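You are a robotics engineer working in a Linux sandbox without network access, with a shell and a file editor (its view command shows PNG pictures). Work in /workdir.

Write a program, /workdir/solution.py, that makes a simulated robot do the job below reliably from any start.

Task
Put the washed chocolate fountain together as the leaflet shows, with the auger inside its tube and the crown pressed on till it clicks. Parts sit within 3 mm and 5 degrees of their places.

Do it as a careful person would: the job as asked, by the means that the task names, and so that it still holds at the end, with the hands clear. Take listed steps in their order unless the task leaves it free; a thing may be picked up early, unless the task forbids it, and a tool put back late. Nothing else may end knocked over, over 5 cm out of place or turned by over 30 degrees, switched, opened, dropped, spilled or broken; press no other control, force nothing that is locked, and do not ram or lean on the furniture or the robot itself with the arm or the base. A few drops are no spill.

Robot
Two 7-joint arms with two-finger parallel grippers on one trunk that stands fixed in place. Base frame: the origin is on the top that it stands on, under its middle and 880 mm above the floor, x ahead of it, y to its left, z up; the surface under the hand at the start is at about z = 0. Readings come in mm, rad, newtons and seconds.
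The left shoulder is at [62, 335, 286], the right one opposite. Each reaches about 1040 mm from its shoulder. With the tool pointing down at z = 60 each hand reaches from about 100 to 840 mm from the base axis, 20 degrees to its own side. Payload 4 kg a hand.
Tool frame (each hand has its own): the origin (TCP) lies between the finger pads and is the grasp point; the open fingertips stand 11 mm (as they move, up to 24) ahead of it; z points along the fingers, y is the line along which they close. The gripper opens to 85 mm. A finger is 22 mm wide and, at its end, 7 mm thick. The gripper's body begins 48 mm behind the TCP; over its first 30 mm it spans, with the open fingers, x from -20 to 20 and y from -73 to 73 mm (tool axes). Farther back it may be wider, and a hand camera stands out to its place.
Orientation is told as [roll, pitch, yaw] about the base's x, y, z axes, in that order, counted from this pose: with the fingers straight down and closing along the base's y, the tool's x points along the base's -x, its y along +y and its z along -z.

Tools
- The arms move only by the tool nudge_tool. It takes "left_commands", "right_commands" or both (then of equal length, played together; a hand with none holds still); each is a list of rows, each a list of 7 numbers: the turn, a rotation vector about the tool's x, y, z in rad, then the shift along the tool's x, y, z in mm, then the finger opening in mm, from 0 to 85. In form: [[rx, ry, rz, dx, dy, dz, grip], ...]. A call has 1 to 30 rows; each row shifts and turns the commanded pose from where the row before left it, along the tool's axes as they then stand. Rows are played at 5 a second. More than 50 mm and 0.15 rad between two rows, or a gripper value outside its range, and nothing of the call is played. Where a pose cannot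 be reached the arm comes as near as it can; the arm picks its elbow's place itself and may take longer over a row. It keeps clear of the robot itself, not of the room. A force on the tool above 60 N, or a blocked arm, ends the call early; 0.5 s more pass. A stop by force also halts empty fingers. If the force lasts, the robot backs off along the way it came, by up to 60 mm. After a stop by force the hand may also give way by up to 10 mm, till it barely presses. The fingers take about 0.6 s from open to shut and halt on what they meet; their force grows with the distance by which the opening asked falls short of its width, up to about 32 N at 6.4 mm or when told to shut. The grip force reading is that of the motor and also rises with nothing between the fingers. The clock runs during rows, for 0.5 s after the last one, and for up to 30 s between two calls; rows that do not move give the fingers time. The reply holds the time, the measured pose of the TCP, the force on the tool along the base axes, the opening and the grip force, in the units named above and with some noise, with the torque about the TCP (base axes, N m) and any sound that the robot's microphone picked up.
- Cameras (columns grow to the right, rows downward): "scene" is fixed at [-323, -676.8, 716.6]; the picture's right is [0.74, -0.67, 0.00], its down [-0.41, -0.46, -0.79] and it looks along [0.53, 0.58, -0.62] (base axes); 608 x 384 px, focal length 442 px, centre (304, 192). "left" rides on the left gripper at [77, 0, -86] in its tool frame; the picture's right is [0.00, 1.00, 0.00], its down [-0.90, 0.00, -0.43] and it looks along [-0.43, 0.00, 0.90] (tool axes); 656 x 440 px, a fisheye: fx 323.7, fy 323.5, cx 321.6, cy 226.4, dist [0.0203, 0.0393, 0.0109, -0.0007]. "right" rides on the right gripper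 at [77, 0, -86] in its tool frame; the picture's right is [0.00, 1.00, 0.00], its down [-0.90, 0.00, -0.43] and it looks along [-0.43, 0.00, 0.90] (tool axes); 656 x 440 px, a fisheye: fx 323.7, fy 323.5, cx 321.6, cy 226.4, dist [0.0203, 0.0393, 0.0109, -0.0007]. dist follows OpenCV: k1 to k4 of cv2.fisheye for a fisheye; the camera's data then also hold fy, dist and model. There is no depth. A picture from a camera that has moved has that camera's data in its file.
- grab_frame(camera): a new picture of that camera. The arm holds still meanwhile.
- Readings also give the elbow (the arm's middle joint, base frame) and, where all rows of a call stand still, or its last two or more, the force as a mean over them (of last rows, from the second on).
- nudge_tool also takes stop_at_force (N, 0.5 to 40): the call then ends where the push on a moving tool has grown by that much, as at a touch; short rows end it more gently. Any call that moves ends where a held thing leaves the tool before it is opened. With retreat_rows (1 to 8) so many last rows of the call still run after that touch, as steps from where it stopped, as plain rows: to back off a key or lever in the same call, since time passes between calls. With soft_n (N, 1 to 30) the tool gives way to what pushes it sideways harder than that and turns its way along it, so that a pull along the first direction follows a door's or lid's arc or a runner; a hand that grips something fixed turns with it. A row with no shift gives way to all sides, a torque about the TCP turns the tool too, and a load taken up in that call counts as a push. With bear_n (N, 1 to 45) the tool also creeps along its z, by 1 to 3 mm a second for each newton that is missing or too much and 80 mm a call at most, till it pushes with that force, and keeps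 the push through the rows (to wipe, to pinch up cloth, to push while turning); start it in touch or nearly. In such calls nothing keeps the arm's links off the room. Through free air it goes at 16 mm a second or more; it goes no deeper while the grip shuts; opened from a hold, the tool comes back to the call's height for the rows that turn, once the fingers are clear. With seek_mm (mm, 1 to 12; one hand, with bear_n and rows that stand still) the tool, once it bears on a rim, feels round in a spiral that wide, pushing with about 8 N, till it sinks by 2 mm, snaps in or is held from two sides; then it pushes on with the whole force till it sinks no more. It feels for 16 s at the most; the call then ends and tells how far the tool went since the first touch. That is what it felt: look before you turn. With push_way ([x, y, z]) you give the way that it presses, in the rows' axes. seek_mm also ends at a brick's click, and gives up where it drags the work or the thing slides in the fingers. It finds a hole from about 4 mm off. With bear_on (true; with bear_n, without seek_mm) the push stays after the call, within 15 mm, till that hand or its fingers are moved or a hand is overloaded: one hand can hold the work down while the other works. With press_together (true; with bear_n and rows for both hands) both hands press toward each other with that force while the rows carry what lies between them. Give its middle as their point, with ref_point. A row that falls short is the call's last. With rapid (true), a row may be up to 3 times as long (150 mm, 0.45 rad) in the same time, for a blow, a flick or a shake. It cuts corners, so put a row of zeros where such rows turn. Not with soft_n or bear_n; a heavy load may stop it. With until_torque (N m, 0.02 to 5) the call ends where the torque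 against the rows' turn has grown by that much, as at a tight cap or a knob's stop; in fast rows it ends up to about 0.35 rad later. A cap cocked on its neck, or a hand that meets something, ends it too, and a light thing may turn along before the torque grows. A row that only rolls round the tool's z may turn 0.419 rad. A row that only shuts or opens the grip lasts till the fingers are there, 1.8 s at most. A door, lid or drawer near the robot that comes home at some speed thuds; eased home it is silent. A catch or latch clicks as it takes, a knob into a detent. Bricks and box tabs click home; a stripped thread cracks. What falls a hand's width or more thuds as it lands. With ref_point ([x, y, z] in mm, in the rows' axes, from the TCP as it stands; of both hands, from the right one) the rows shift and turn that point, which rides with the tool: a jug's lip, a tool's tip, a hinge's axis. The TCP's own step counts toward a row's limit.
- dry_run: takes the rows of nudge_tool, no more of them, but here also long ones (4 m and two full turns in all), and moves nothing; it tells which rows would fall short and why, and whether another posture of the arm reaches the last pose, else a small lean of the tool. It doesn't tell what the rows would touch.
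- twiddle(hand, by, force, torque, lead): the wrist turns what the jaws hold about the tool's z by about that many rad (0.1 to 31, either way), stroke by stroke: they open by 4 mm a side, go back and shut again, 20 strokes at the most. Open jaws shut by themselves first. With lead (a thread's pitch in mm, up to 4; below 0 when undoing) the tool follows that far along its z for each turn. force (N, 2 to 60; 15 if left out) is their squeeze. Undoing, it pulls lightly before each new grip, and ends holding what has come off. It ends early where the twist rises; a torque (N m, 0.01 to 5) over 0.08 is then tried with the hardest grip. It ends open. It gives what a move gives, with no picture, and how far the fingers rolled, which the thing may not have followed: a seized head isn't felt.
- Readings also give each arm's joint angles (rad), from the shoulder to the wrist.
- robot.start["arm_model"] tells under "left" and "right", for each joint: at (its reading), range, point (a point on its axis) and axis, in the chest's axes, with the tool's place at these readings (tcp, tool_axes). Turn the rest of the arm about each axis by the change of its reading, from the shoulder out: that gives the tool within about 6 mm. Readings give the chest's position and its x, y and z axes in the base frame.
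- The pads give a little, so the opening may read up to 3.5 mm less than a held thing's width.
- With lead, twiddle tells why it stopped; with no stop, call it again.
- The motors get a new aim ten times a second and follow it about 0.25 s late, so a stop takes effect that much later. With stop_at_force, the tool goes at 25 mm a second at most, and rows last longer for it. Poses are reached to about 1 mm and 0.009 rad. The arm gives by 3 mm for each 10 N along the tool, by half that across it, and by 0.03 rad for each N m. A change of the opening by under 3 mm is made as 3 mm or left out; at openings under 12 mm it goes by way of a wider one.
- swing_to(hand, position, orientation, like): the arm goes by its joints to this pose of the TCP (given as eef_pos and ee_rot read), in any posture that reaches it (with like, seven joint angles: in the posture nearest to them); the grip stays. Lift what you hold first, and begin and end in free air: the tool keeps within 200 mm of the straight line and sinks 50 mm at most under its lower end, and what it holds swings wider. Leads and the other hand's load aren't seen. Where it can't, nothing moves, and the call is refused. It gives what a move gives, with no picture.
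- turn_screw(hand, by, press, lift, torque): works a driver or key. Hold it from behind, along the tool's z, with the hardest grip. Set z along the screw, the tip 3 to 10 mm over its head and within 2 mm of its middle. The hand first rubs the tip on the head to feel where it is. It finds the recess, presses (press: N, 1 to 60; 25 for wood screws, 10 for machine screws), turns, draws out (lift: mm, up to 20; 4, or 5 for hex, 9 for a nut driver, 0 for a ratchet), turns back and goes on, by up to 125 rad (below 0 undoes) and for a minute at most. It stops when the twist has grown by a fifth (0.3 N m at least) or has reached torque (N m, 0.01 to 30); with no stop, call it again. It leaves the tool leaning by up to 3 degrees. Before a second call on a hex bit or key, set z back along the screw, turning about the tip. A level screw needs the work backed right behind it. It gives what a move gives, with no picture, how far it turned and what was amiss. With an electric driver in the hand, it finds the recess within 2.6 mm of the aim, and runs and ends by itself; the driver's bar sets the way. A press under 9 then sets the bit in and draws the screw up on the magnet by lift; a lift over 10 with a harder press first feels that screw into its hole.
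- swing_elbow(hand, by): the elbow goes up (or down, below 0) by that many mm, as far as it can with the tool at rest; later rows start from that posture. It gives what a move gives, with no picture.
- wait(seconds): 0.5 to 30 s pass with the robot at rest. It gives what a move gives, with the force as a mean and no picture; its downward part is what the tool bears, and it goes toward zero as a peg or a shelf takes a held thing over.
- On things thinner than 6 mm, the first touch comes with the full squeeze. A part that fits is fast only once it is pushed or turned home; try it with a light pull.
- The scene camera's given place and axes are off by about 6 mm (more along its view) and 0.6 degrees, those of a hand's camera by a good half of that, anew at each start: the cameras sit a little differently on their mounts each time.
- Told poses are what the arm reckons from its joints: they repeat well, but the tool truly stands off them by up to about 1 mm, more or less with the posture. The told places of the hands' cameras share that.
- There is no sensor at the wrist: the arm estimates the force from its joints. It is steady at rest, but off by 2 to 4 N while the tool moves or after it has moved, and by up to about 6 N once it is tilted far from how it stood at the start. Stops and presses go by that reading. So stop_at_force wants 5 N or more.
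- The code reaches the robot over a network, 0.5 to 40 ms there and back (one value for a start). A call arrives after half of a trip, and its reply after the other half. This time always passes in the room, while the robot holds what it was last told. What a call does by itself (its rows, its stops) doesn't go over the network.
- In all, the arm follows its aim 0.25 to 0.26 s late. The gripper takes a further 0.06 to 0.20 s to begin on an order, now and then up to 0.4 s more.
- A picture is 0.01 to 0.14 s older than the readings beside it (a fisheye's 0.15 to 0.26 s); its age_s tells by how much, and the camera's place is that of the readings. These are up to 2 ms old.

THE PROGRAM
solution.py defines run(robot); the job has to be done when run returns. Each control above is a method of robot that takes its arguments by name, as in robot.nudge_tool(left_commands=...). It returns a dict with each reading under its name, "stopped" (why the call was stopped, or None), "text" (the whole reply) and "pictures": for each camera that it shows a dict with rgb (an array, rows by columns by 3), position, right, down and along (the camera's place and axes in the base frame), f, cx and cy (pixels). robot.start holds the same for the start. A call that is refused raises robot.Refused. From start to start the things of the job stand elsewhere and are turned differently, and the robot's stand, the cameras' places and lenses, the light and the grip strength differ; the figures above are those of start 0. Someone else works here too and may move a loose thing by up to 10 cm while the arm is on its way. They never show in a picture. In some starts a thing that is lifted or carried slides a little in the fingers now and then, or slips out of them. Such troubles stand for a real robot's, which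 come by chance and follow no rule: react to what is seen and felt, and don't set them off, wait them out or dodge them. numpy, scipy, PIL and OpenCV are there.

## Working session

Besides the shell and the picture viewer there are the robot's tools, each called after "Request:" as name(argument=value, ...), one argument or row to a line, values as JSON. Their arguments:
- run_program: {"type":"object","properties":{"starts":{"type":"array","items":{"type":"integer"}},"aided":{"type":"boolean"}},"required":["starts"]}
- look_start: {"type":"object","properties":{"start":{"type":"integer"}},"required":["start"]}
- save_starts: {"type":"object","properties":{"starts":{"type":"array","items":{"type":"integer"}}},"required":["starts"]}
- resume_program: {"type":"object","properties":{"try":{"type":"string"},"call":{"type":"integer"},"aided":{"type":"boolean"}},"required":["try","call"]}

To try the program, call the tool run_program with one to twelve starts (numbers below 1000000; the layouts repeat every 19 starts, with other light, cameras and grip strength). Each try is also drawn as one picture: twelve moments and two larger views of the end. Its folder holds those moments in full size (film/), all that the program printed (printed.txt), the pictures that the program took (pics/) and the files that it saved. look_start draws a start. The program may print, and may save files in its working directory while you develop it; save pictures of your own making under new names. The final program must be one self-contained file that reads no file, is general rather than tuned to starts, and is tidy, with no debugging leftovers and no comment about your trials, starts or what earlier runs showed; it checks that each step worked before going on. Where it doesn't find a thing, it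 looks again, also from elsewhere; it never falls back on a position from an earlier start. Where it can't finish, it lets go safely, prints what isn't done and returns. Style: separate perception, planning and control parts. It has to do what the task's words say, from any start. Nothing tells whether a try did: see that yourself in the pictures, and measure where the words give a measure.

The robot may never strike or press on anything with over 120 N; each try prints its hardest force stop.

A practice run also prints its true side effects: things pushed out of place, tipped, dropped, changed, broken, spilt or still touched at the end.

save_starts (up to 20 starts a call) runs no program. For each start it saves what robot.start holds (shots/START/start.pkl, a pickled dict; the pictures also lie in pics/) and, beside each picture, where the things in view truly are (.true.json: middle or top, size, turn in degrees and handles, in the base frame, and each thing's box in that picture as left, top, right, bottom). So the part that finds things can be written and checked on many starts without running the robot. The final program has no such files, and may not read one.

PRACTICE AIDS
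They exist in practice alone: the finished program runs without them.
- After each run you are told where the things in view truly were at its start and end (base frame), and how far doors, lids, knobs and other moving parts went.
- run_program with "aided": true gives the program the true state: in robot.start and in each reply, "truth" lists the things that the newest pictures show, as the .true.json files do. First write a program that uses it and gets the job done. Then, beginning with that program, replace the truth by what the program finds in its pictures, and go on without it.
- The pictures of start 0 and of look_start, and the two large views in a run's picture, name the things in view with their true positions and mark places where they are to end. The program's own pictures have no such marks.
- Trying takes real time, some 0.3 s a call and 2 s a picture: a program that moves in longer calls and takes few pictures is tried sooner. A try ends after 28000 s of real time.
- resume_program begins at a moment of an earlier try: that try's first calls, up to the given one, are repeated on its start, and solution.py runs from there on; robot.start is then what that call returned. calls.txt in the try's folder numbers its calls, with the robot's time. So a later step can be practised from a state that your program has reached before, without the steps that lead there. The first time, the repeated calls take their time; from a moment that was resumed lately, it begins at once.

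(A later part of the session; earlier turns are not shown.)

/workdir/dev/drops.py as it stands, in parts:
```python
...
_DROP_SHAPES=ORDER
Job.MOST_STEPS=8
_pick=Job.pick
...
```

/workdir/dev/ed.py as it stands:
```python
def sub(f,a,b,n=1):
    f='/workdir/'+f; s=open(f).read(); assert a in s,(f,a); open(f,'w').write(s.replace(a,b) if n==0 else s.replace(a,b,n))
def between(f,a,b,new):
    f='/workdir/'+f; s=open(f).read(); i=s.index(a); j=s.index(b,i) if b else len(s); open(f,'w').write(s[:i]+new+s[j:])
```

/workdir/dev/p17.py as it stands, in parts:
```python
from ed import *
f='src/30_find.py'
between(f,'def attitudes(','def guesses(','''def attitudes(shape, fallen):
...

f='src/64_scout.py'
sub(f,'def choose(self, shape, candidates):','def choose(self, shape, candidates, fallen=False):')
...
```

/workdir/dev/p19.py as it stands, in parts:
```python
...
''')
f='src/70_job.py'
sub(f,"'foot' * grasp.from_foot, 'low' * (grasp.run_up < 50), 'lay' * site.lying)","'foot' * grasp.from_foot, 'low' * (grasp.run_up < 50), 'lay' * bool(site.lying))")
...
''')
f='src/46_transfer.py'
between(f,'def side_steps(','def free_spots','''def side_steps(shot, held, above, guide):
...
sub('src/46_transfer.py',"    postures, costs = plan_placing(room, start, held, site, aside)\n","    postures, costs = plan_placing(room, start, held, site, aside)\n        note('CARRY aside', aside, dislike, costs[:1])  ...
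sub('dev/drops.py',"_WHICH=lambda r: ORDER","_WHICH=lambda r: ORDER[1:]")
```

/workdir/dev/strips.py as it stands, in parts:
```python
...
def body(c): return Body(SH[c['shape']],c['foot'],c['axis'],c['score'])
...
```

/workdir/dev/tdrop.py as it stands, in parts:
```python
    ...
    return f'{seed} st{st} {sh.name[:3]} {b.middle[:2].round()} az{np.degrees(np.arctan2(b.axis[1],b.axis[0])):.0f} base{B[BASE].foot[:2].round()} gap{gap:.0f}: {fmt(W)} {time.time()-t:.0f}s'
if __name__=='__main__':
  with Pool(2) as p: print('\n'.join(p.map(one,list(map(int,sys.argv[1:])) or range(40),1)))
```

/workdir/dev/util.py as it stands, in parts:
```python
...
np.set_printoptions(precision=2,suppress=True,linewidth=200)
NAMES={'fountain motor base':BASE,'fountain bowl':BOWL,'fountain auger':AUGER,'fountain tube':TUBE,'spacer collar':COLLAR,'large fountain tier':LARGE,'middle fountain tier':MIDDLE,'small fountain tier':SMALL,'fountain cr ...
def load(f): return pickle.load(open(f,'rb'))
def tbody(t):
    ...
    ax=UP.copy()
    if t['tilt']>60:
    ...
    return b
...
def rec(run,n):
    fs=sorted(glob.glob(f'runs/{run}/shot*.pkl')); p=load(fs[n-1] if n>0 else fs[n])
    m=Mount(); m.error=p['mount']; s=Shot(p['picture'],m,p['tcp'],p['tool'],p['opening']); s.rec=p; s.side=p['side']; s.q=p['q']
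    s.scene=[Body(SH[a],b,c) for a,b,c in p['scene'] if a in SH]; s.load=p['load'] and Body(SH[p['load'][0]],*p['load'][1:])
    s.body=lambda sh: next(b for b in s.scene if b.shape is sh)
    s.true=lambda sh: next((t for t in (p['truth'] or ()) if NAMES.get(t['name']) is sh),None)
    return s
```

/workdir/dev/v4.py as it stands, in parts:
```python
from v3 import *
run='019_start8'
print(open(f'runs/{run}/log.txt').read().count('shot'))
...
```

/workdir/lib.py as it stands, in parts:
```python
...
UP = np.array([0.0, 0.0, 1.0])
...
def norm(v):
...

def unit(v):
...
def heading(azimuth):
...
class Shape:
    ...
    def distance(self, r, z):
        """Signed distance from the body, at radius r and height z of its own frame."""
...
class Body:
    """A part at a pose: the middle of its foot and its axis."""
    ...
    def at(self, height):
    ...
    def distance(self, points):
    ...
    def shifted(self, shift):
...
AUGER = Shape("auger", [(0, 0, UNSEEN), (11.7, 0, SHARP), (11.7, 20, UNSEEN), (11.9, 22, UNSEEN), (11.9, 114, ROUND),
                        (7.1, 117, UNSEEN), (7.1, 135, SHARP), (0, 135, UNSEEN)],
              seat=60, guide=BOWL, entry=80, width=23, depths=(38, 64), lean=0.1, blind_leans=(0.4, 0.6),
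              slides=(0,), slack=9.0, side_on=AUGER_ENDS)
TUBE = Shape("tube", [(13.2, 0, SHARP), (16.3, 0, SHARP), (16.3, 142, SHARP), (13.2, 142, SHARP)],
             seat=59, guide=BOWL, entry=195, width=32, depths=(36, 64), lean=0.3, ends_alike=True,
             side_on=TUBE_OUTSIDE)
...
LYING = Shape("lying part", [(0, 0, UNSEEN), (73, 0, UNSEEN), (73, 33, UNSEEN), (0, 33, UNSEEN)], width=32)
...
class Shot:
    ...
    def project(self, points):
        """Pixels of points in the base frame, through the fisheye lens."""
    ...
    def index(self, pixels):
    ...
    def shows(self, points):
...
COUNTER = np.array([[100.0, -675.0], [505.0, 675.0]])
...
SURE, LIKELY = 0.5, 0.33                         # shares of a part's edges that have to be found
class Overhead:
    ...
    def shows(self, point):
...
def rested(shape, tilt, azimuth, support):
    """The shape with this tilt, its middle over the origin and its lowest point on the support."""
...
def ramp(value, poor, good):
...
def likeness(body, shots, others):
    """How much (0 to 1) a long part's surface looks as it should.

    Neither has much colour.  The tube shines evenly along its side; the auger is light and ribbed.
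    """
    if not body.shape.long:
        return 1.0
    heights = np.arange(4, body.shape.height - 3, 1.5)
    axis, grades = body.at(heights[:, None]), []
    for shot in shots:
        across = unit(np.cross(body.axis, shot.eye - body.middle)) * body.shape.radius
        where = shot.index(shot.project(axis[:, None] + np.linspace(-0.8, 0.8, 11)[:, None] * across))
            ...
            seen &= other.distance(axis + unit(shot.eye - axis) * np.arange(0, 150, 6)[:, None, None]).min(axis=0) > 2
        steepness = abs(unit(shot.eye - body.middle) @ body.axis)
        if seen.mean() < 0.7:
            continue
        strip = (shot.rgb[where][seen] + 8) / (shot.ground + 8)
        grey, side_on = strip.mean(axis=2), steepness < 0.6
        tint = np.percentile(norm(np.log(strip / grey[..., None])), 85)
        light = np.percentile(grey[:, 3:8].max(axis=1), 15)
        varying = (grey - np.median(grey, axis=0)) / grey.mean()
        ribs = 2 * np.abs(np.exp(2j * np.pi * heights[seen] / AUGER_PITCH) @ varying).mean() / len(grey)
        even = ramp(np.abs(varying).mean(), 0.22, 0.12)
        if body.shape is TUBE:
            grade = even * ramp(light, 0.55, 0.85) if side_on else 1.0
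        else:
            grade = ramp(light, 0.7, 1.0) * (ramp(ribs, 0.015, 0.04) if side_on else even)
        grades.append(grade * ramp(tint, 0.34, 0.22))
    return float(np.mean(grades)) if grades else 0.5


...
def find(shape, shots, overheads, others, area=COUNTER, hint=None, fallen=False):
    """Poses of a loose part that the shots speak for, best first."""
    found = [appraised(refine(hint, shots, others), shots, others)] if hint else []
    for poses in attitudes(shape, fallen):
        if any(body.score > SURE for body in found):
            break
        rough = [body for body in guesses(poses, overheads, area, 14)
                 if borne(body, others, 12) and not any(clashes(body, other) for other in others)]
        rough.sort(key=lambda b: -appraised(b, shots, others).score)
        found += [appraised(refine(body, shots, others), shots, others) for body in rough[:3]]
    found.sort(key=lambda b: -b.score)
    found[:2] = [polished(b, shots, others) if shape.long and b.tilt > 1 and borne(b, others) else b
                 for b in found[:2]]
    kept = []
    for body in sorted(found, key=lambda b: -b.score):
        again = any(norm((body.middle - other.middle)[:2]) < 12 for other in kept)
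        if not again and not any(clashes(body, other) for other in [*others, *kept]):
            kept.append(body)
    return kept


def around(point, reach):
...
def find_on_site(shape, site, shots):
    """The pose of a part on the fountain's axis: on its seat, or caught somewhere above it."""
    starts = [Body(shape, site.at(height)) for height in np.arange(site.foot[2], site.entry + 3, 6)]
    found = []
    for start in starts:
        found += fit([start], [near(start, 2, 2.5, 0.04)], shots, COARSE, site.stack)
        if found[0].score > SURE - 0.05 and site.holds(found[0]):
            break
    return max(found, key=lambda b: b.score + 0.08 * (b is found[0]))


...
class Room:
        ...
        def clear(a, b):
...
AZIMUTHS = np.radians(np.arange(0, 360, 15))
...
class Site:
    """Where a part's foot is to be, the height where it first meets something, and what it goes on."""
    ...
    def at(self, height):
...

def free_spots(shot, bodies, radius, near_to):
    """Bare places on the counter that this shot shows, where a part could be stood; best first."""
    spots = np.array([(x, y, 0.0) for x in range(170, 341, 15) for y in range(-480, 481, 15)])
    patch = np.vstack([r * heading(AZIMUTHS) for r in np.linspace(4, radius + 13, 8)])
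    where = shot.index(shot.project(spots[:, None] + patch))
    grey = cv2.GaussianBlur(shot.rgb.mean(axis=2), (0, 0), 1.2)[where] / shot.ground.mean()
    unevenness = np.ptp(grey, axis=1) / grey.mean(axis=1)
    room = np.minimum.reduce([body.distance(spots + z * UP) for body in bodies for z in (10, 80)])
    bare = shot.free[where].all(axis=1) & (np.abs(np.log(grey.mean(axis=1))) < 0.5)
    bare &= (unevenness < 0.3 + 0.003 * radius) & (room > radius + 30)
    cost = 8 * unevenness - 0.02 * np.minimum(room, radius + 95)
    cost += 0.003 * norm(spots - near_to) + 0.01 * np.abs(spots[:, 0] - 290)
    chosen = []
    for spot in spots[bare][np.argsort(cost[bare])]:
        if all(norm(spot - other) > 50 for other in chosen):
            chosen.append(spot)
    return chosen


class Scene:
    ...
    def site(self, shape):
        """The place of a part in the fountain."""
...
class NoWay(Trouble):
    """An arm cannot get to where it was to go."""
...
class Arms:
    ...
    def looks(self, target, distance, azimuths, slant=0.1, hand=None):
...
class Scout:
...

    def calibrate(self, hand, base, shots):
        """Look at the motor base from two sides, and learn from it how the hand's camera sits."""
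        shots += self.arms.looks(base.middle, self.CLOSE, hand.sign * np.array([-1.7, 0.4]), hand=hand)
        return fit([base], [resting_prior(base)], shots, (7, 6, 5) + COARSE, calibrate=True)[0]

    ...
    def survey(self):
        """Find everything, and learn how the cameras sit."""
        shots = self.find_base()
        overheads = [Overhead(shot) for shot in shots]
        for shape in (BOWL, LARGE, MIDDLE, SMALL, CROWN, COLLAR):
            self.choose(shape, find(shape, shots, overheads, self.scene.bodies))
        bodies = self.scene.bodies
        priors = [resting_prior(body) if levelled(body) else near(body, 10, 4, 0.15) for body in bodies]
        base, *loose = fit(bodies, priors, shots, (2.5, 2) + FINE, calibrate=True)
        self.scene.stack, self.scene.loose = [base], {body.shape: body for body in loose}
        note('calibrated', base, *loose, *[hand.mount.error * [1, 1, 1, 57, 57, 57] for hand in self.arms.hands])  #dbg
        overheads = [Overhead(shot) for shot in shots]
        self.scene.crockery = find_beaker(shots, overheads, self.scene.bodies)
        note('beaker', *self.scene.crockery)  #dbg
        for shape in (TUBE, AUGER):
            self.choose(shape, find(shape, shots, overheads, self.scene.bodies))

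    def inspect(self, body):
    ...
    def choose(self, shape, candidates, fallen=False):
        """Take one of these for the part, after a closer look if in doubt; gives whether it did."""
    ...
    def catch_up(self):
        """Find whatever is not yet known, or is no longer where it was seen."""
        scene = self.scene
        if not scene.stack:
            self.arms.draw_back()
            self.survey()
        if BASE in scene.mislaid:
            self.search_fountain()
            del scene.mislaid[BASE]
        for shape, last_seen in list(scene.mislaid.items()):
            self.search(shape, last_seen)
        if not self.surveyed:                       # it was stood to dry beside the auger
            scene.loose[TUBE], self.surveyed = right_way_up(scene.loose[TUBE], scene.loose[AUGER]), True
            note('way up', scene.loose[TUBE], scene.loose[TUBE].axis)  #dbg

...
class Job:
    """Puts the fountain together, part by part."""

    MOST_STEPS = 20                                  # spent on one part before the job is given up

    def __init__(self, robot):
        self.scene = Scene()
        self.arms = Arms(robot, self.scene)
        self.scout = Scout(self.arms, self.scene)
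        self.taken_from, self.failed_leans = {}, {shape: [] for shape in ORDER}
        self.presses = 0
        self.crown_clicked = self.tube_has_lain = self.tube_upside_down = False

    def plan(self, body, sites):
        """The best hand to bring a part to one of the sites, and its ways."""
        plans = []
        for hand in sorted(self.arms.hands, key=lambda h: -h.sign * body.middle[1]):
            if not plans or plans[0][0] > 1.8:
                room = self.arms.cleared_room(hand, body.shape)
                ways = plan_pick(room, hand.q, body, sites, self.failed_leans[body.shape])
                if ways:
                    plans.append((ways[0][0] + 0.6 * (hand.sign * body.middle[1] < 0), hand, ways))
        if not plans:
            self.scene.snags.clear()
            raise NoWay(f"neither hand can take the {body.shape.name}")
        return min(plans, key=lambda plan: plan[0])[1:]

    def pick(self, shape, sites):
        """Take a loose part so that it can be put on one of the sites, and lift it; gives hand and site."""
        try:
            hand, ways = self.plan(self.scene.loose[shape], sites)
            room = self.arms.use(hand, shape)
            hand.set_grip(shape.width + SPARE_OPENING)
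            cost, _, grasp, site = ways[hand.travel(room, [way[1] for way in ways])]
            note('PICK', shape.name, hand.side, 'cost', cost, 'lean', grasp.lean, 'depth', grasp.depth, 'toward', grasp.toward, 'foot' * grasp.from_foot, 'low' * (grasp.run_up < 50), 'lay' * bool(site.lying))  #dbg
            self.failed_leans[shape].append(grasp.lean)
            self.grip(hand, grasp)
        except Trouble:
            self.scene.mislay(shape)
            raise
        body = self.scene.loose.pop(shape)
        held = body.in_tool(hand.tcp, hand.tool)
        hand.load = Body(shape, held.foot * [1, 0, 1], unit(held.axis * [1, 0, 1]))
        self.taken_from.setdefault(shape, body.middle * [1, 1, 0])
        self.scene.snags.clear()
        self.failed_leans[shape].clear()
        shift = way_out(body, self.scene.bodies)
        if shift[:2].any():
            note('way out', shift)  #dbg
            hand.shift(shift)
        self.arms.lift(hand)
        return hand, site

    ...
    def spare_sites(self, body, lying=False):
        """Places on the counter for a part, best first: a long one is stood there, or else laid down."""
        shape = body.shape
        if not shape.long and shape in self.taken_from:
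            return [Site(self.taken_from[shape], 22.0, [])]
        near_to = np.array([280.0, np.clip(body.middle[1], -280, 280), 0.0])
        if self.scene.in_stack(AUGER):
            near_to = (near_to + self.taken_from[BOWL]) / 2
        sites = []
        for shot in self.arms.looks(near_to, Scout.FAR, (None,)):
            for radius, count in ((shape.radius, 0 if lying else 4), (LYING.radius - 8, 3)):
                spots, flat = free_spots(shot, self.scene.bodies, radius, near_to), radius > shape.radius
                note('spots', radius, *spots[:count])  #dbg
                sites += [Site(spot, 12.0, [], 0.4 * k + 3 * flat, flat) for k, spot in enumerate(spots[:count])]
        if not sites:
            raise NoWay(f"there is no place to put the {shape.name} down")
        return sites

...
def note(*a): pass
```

View /workdir/v/a.png

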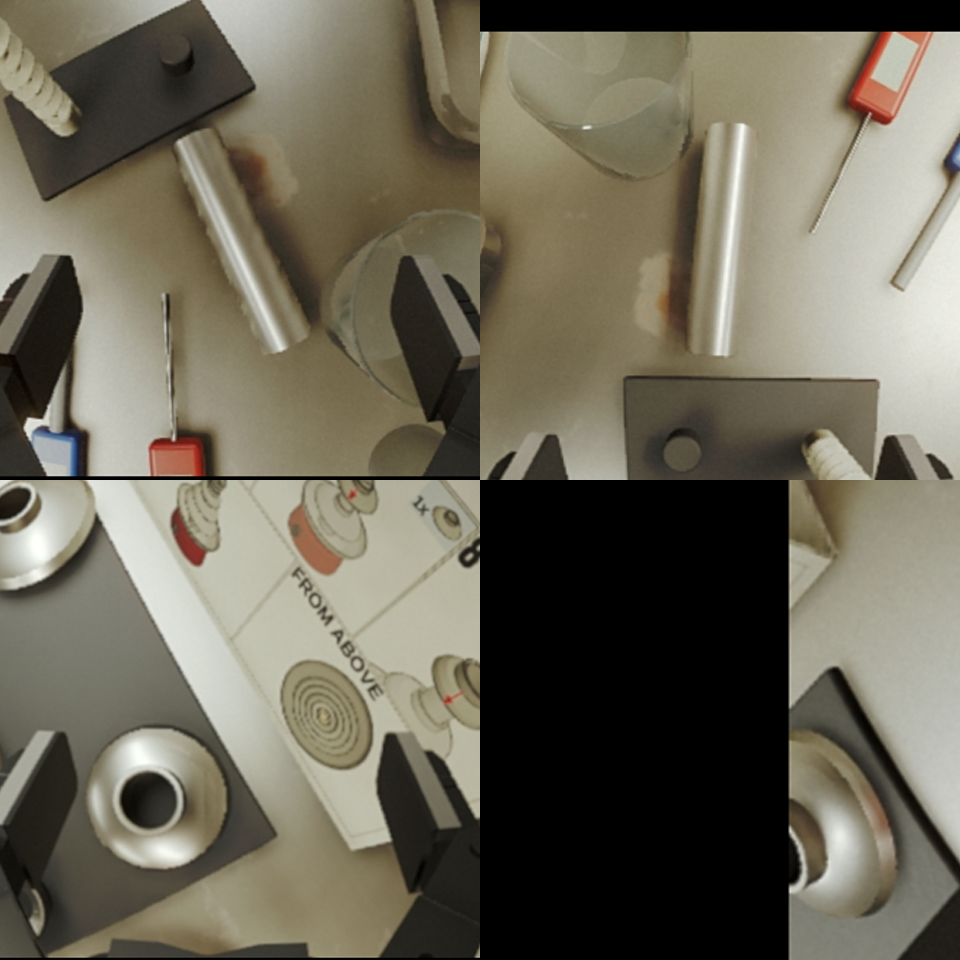

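```bash
cd /workdir; export OMP_NUM_THREADS=1; cat dev/t4.py | head -40; cat > dev/t12.py <<'E'
from util import *
from multiprocessing import Pool
def feats(body,shot):
    heights=np.arange(4,body.shape.height-3,1.5)
    across=unit(np.cross(body.axis,shot.eye-body.middle))*body.shape.radius
    def strip(h):
        where=shot.index(shot.project(body.at(h[:,None])[:,None]+np.linspace(-0.8,0.8,11)[:,None]*across))
        seen=shot.free[where].all(axis=1)
        return ((shot.rgb[where]+8)/(shot.ground+8)).mean(axis=2)[seen],seen
    g,seen=strip(heights); steep=abs(unit(shot.eye-body.middle)@body.axis)
    if seen.mean()<0.7 or steep>0.6: return None
    prof=np.median(g,axis=0)
    return np.ptp(prof)/prof.mean(), np.abs(np.diff(prof)).sum()/prof.mean(), norm(shot.eye-body.middle), steep
def one(run):
    out=[]
    fs=sorted(glob.glob(f'runs/{run}/shot*.pkl'))
    for n in range(1,len(fs)+1):
        p=load(fs[n-1]); t=next((t for t in p['truth'] or () if t['name']=='fountain tube'),None)
        if not t or p['load'] or t['centre'][2]>90 or t['centre'][2]<0 or 5<t['tilt']<85 or n<8: continue
        s=rec(run,n); b=tbody(t)
        if not s.shows(b.middle) or norm(s.eye-b.middle)>520: continue
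        f=feats(b,s)
        if f: out.append((run,n,t['tilt'],*f))
    return out
if __name__=='__main__':
    runs=[r[5:] for r in sorted(glob.glob('runs/0*')) if int(r[5:8])>=9]
    with Pool(2) as p: R=sum(p.map(one,runs),[])
    for lying in (0,1):
        a=np.array([r[3:] for r in R if (r[2]>60)==lying]); print(lying,len(a),np.percentile(a[:,0],[0,2,10,25,50,90]),np.percentile(a[:,1],[0,2,10,25,50,90]))
    for r in sorted(R,key=lambda r:r[3])[:10]: print(r[:3],np.array(r[3:]))
    for n in (13,2,3,1):
        s=rec('019_start8',n); print(n,feats(rested(TUBE,np.pi/2,np.pi/2,0).shifted([462,297,0]),s))
E
python3 dev/t12.py
```

```text
from strips import *
from tdet import INV
C=load(f'v/cands_{sys.argv[1]}.pkl'); tags={}
for c in C: tags.setdefault(c['tag'],c)
for tag,c in list(tags.items())[::int(sys.argv[2])]:
    S=shots_for(c); O=[Overhead(s) for s in S]; kn=known(c); line=f"{tag[0]} {tag[1][0]}:"; t0=time.time()
    T={x['name']:x for n in tag[1] for x in load(sorted(glob.glob(f'runs/{tag[0]}/shot*.pkl'))[n-1])['truth']}
    for sh in (TUBE,AUGER):
        r=find(sh,S,O,kn); t=T.get(INV[sh]); e=[norm(b.middle-t['centre']) if t else 99 for b in r]
        line+=f" {sh.name}{'*' if t and t['tilt']>30 else ''} "+' '.join(f"{'**' if d<12 else ''}{b.score:.2f}"+(f"(e{d:.0f})" if 3<d<40 else '') for b,d in zip(r[:3],e))+' |'
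        if r and r[0].score>.33: kn=kn+[r[0]]
    print(line,f'{time.time()-t0:.0f}s',flush=True)multiprocessing.pool.RemoteTraceback: 
"""
Traceback (most recent call last):
  File "/workdir/dev/t12.py", line 19, in one
    if not t or p['load'] or t['centre'][2]>90 or t['centre'][2]<0 or 5<t['tilt']<85 or n<8: continue
                ~^^^^^^^^
KeyError: 'load'
"""

The above exception was the direct cause of the following exception:

Traceback (most recent call last):
  File "/workdir/dev/t12.py", line 27, in <module>
    with Pool(2) as p: R=sum(p.map(one,runs),[])
                             ~~~~~^^^^^^^^^^
KeyError: 'load'
```

```bash
cd /workdir; export OMP_NUM_THREADS=1; sed -i "s/>=9\]/>=12]/" dev/t12.py; python3 dev/t12.py 2>&1 | tail -20; df -h /workdir | tail -1; du -sh runs
```

```text
0 9 [0.23 0.24 0.29 0.35 0.36 0.41] [0.29 0.33 0.49 0.6  0.64 0.67]
1 147 [0.18 0.22 0.33 0.39 0.49 0.7 ] [0.34 0.46 0.89 0.98 1.11 1.38]
('012_start12', 13, 106) [  0.18   0.34 213.54   0.31]
('017_start11', 37, 90) [  0.21   0.55 288.67   0.39]
('017_start11', 52, 90) [  0.22   0.55 289.4    0.39]
('017_start11', 32, 90) [  0.22   0.59 289.61   0.39]
('017_start11', 57, 90) [  0.22   0.62 289.8    0.39]
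('017_start11', 47, 90) [  0.23   0.63 290.09   0.39]
('017_start11', 67, 90) [  0.23   0.61 289.73   0.39]
('017_start11', 42, 90) [  0.23   0.61 288.17   0.37]
('017_start11', 62, 90) [  0.23   0.55 289.46   0.39]
('016_start12', 32, 0) [  0.23   0.29 324.68   0.44]
13 (np.float32(0.06251732), np.float32(0.07018031), np.float64(290.86981235349396), np.float64(0.10490967942392986))
2 (np.float32(0.31668046), np.float32(0.5885249), np.float64(411.5724359089175), np.float64(0.10374844444016573))
3 (np.float32(0.15681666), np.float32(0.15681666), np.float64(444.50446566935636), np.float64(0.38537295624701573))
1 (np.float32(0.8024152), np.float32(1.0506641), np.float64(467.3955605266271), np.float64(0.4863118505958743))
/dev/vda        252G  3.7G   78G   5% /
2.2G	runs
```

```bash
cd /workdir; export OMP_NUM_THREADS=1; cat > dev/p20.py <<'E'
from ed import *
sub('src/30_find.py','''    Neither has much colour.  The tube shines evenly along its side; the auger is light and ribbed.''',
'''    Neither has much colour.  The tube has an even streak of shine along its side; the auger is light and ribbed.''')
sub('src/30_find.py','''        varying = (grey - np.median(grey, axis=0)) / grey.mean()
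''','''        profile = np.median(grey, axis=0)
        varying = (grey - profile) / grey.mean()
        shine = ramp(np.abs(np.diff(profile)).sum() / profile.mean(), 0.1, 0.3)
''')
sub('src/30_find.py','grade = even * ramp(light, 0.55, 0.85) if side_on else 1.0','grade = even * shine * ramp(light, 0.55, 0.85) if side_on else 1.0')
sub('src/64_scout.py','''        for shape in (TUBE, AUGER):
            self.choose(shape, find(shape, shots, overheads, self.scene.bodies))
''','''        area = COUNTER
        for body in find(AUGER, shots, overheads, self.scene.bodies)[:1]:
            area = around(body.middle, 243) if body.score > LIKELY else area
        for shape in (TUBE, AUGER):                  # they were stood to dry side by side
            self.choose(shape, find(shape, shots, overheads, self.scene.bodies, area))
''')
sub('src/64_scout.py','''        if not self.surveyed:                       # it was stood to dry beside the auger
''','''        if not self.surveyed:
''')
sub('src/30_find.py','''    """Poses of a loose part that the shots speak for, best first."""
''','''    """Poses of a loose part that the shots speak for, best first."""
    if not shots:
        return []
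''')
sub('src/30_find.py','''    starts = [Body(shape, site.at(height)) for height''','''    if not shots:
        return Body(shape, site.foot)
    starts = [Body(shape, site.at(height)) for height''')
between('src/46_transfer.py','def free_spots(',None,'''def free_spots(shots, bodies, radius, near_to):
    """Bare places on the counter that these shots show, where a part could be stood; best first."""
    spots = np.array([(x, y, 0.0) for x in range(170, 341, 15) for y in range(-480, 481, 15)])
    patch = np.vstack([r * heading(AZIMUTHS) for r in np.linspace(4, radius + 13, 8)])
    unevenness = np.full(len(spots), np.inf)
    for shot in shots:
        where = shot.index(shot.project(spots[:, None] + patch))
        grey = cv2.GaussianBlur(shot.rgb.mean(axis=2), (0, 0), 1.2)[where] / shot.ground.mean()
        shown = shot.free[where].all(axis=1) & (np.abs(np.log(grey.mean(axis=1))) < 0.5)
        unevenness[shown] = np.minimum(unevenness, np.ptp(grey, axis=1) / grey.mean(axis=1))[shown]
    room = np.minimum.reduce([body.distance(spots + z * UP) for body in bodies for z in (10, 80)])
    bare = (unevenness < 0.3 + 0.003 * radius) & (room > radius + 30)
    cost = 8 * unevenness - 0.02 * np.minimum(room, radius + 95)
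    cost += 0.003 * norm(spots - near_to) + 0.01 * np.abs(spots[:, 0] - 290)
    chosen = []
    for spot in spots[bare][np.argsort(cost[bare])]:
        if all(norm(spot - other) > 50 for other in chosen):
            chosen.append(spot)
    return chosen
''')
between('src/70_job.py','''        sites = []
        for shot in self.arms.looks(near_to''','        if not sites:','''        shots, sites = self.scout.view_counter(near_to, self.setbacks[shape]), []
        for radius, count in ((shape.radius, 0 if lying else 4), (LYING.radius - 8, 3 * shape.long)):
            spots, flat = free_spots(shots, self.scene.bodies, radius, near_to)[:count], radius > shape.radius
            note('spots', radius, *spots)  #dbg
            sites += [Site(spot, 12.0, [], 0.4 * k + 3 * flat, flat) for k, spot in enumerate(spots)]
''')
sub('src/64_scout.py','''    def calibrate(self, hand''','''    def view_counter(self, point, further):
        """Shots of the counter about a point, and so many more from ever farther along it."""
        offsets = (0, -150, 150, -300, 300)[:1 + 2 * further]
        return [shot for y in sorted({np.clip(point[1] + offset, -400, 400) for offset in offsets})
                for shot in self.arms.looks(np.array([270.0, y, 0.0]), self.FAR, (None,))]

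    def calibrate(self, hand''')
sub('src/70_job.py','''        self.presses = 0
''','''        self.setbacks, self.presses = Counter(), 0
''')
sub('src/70_job.py','''            self.scene.snags.clear()
            raise NoWay(f"neither''','''            self.scene.snags.clear()
            self.dead_ends[body.shape] += 1
            raise NoWay(f"neither''')
sub('src/70_job.py','self.setbacks, self.presses = Counter(), 0','self.dead_ends, self.presses = Counter(), 0')
sub('src/70_job.py','self.setbacks[shape]), []','self.dead_ends[shape]), []')
sub('src/70_job.py','''        if not sites:
''','''        if not sites:
            self.dead_ends[shape] += 1
''')
sub('src/70_job.py','''        self.failed_leans[shape].clear()
''','''        self.failed_leans[shape].clear()
        del self.dead_ends[shape]
''')
sub('src/70_job.py','MOST_STEPS = 20 ','MOST_STEPS = 30 ')
sub('dev/drops.py','Job.MOST_STEPS=8','Job.MOST_STEPS=16')
E
cd dev; python3 p20.py; cd ..; ./build.sh; python3 dev/undef.py; grep -n "looks(" lib.py
```

```text
undefined set()
unused ['sc', 'w']
long [2142, 2156, 2165, 2172, 2190, 2196]
1644:    def looks(self, target, distance, azimuths, slant=0.1, hand=None):
1668:                for shot in self.arms.looks(np.array([270.0, y, 0.0]), self.FAR, (None,))]
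1672:        shots += self.arms.looks(base.middle, self.CLOSE, hand.sign * np.array([-1.7, 0.4]), hand=hand)
1714:            return self.arms.looks(body.middle, self.CLOSE, (-0.8, 0.8), 0.3)
1717:            return self.arms.looks(body.middle, self.CLOSE, along + np.array([0, np.pi]), 0.6)
1718:        return self.arms.looks(body.middle, self.CLOSE, along + np.array([0.5, -0.5]) * np.pi, 0.25)
1767:                if self.see_on_site(shape, self.arms.looks(self.scene.site(shape).at(shape.seat + shape.height / 2),
1770:            if among(self.arms.looks(spot, self.FAR, turned + np.array([-1.2, 1.2]), 0.25), around(spot, 200), True):
1782:        shots = self.arms.looks(marker.middle, self.FAR, (-0.7, 0.7))
```

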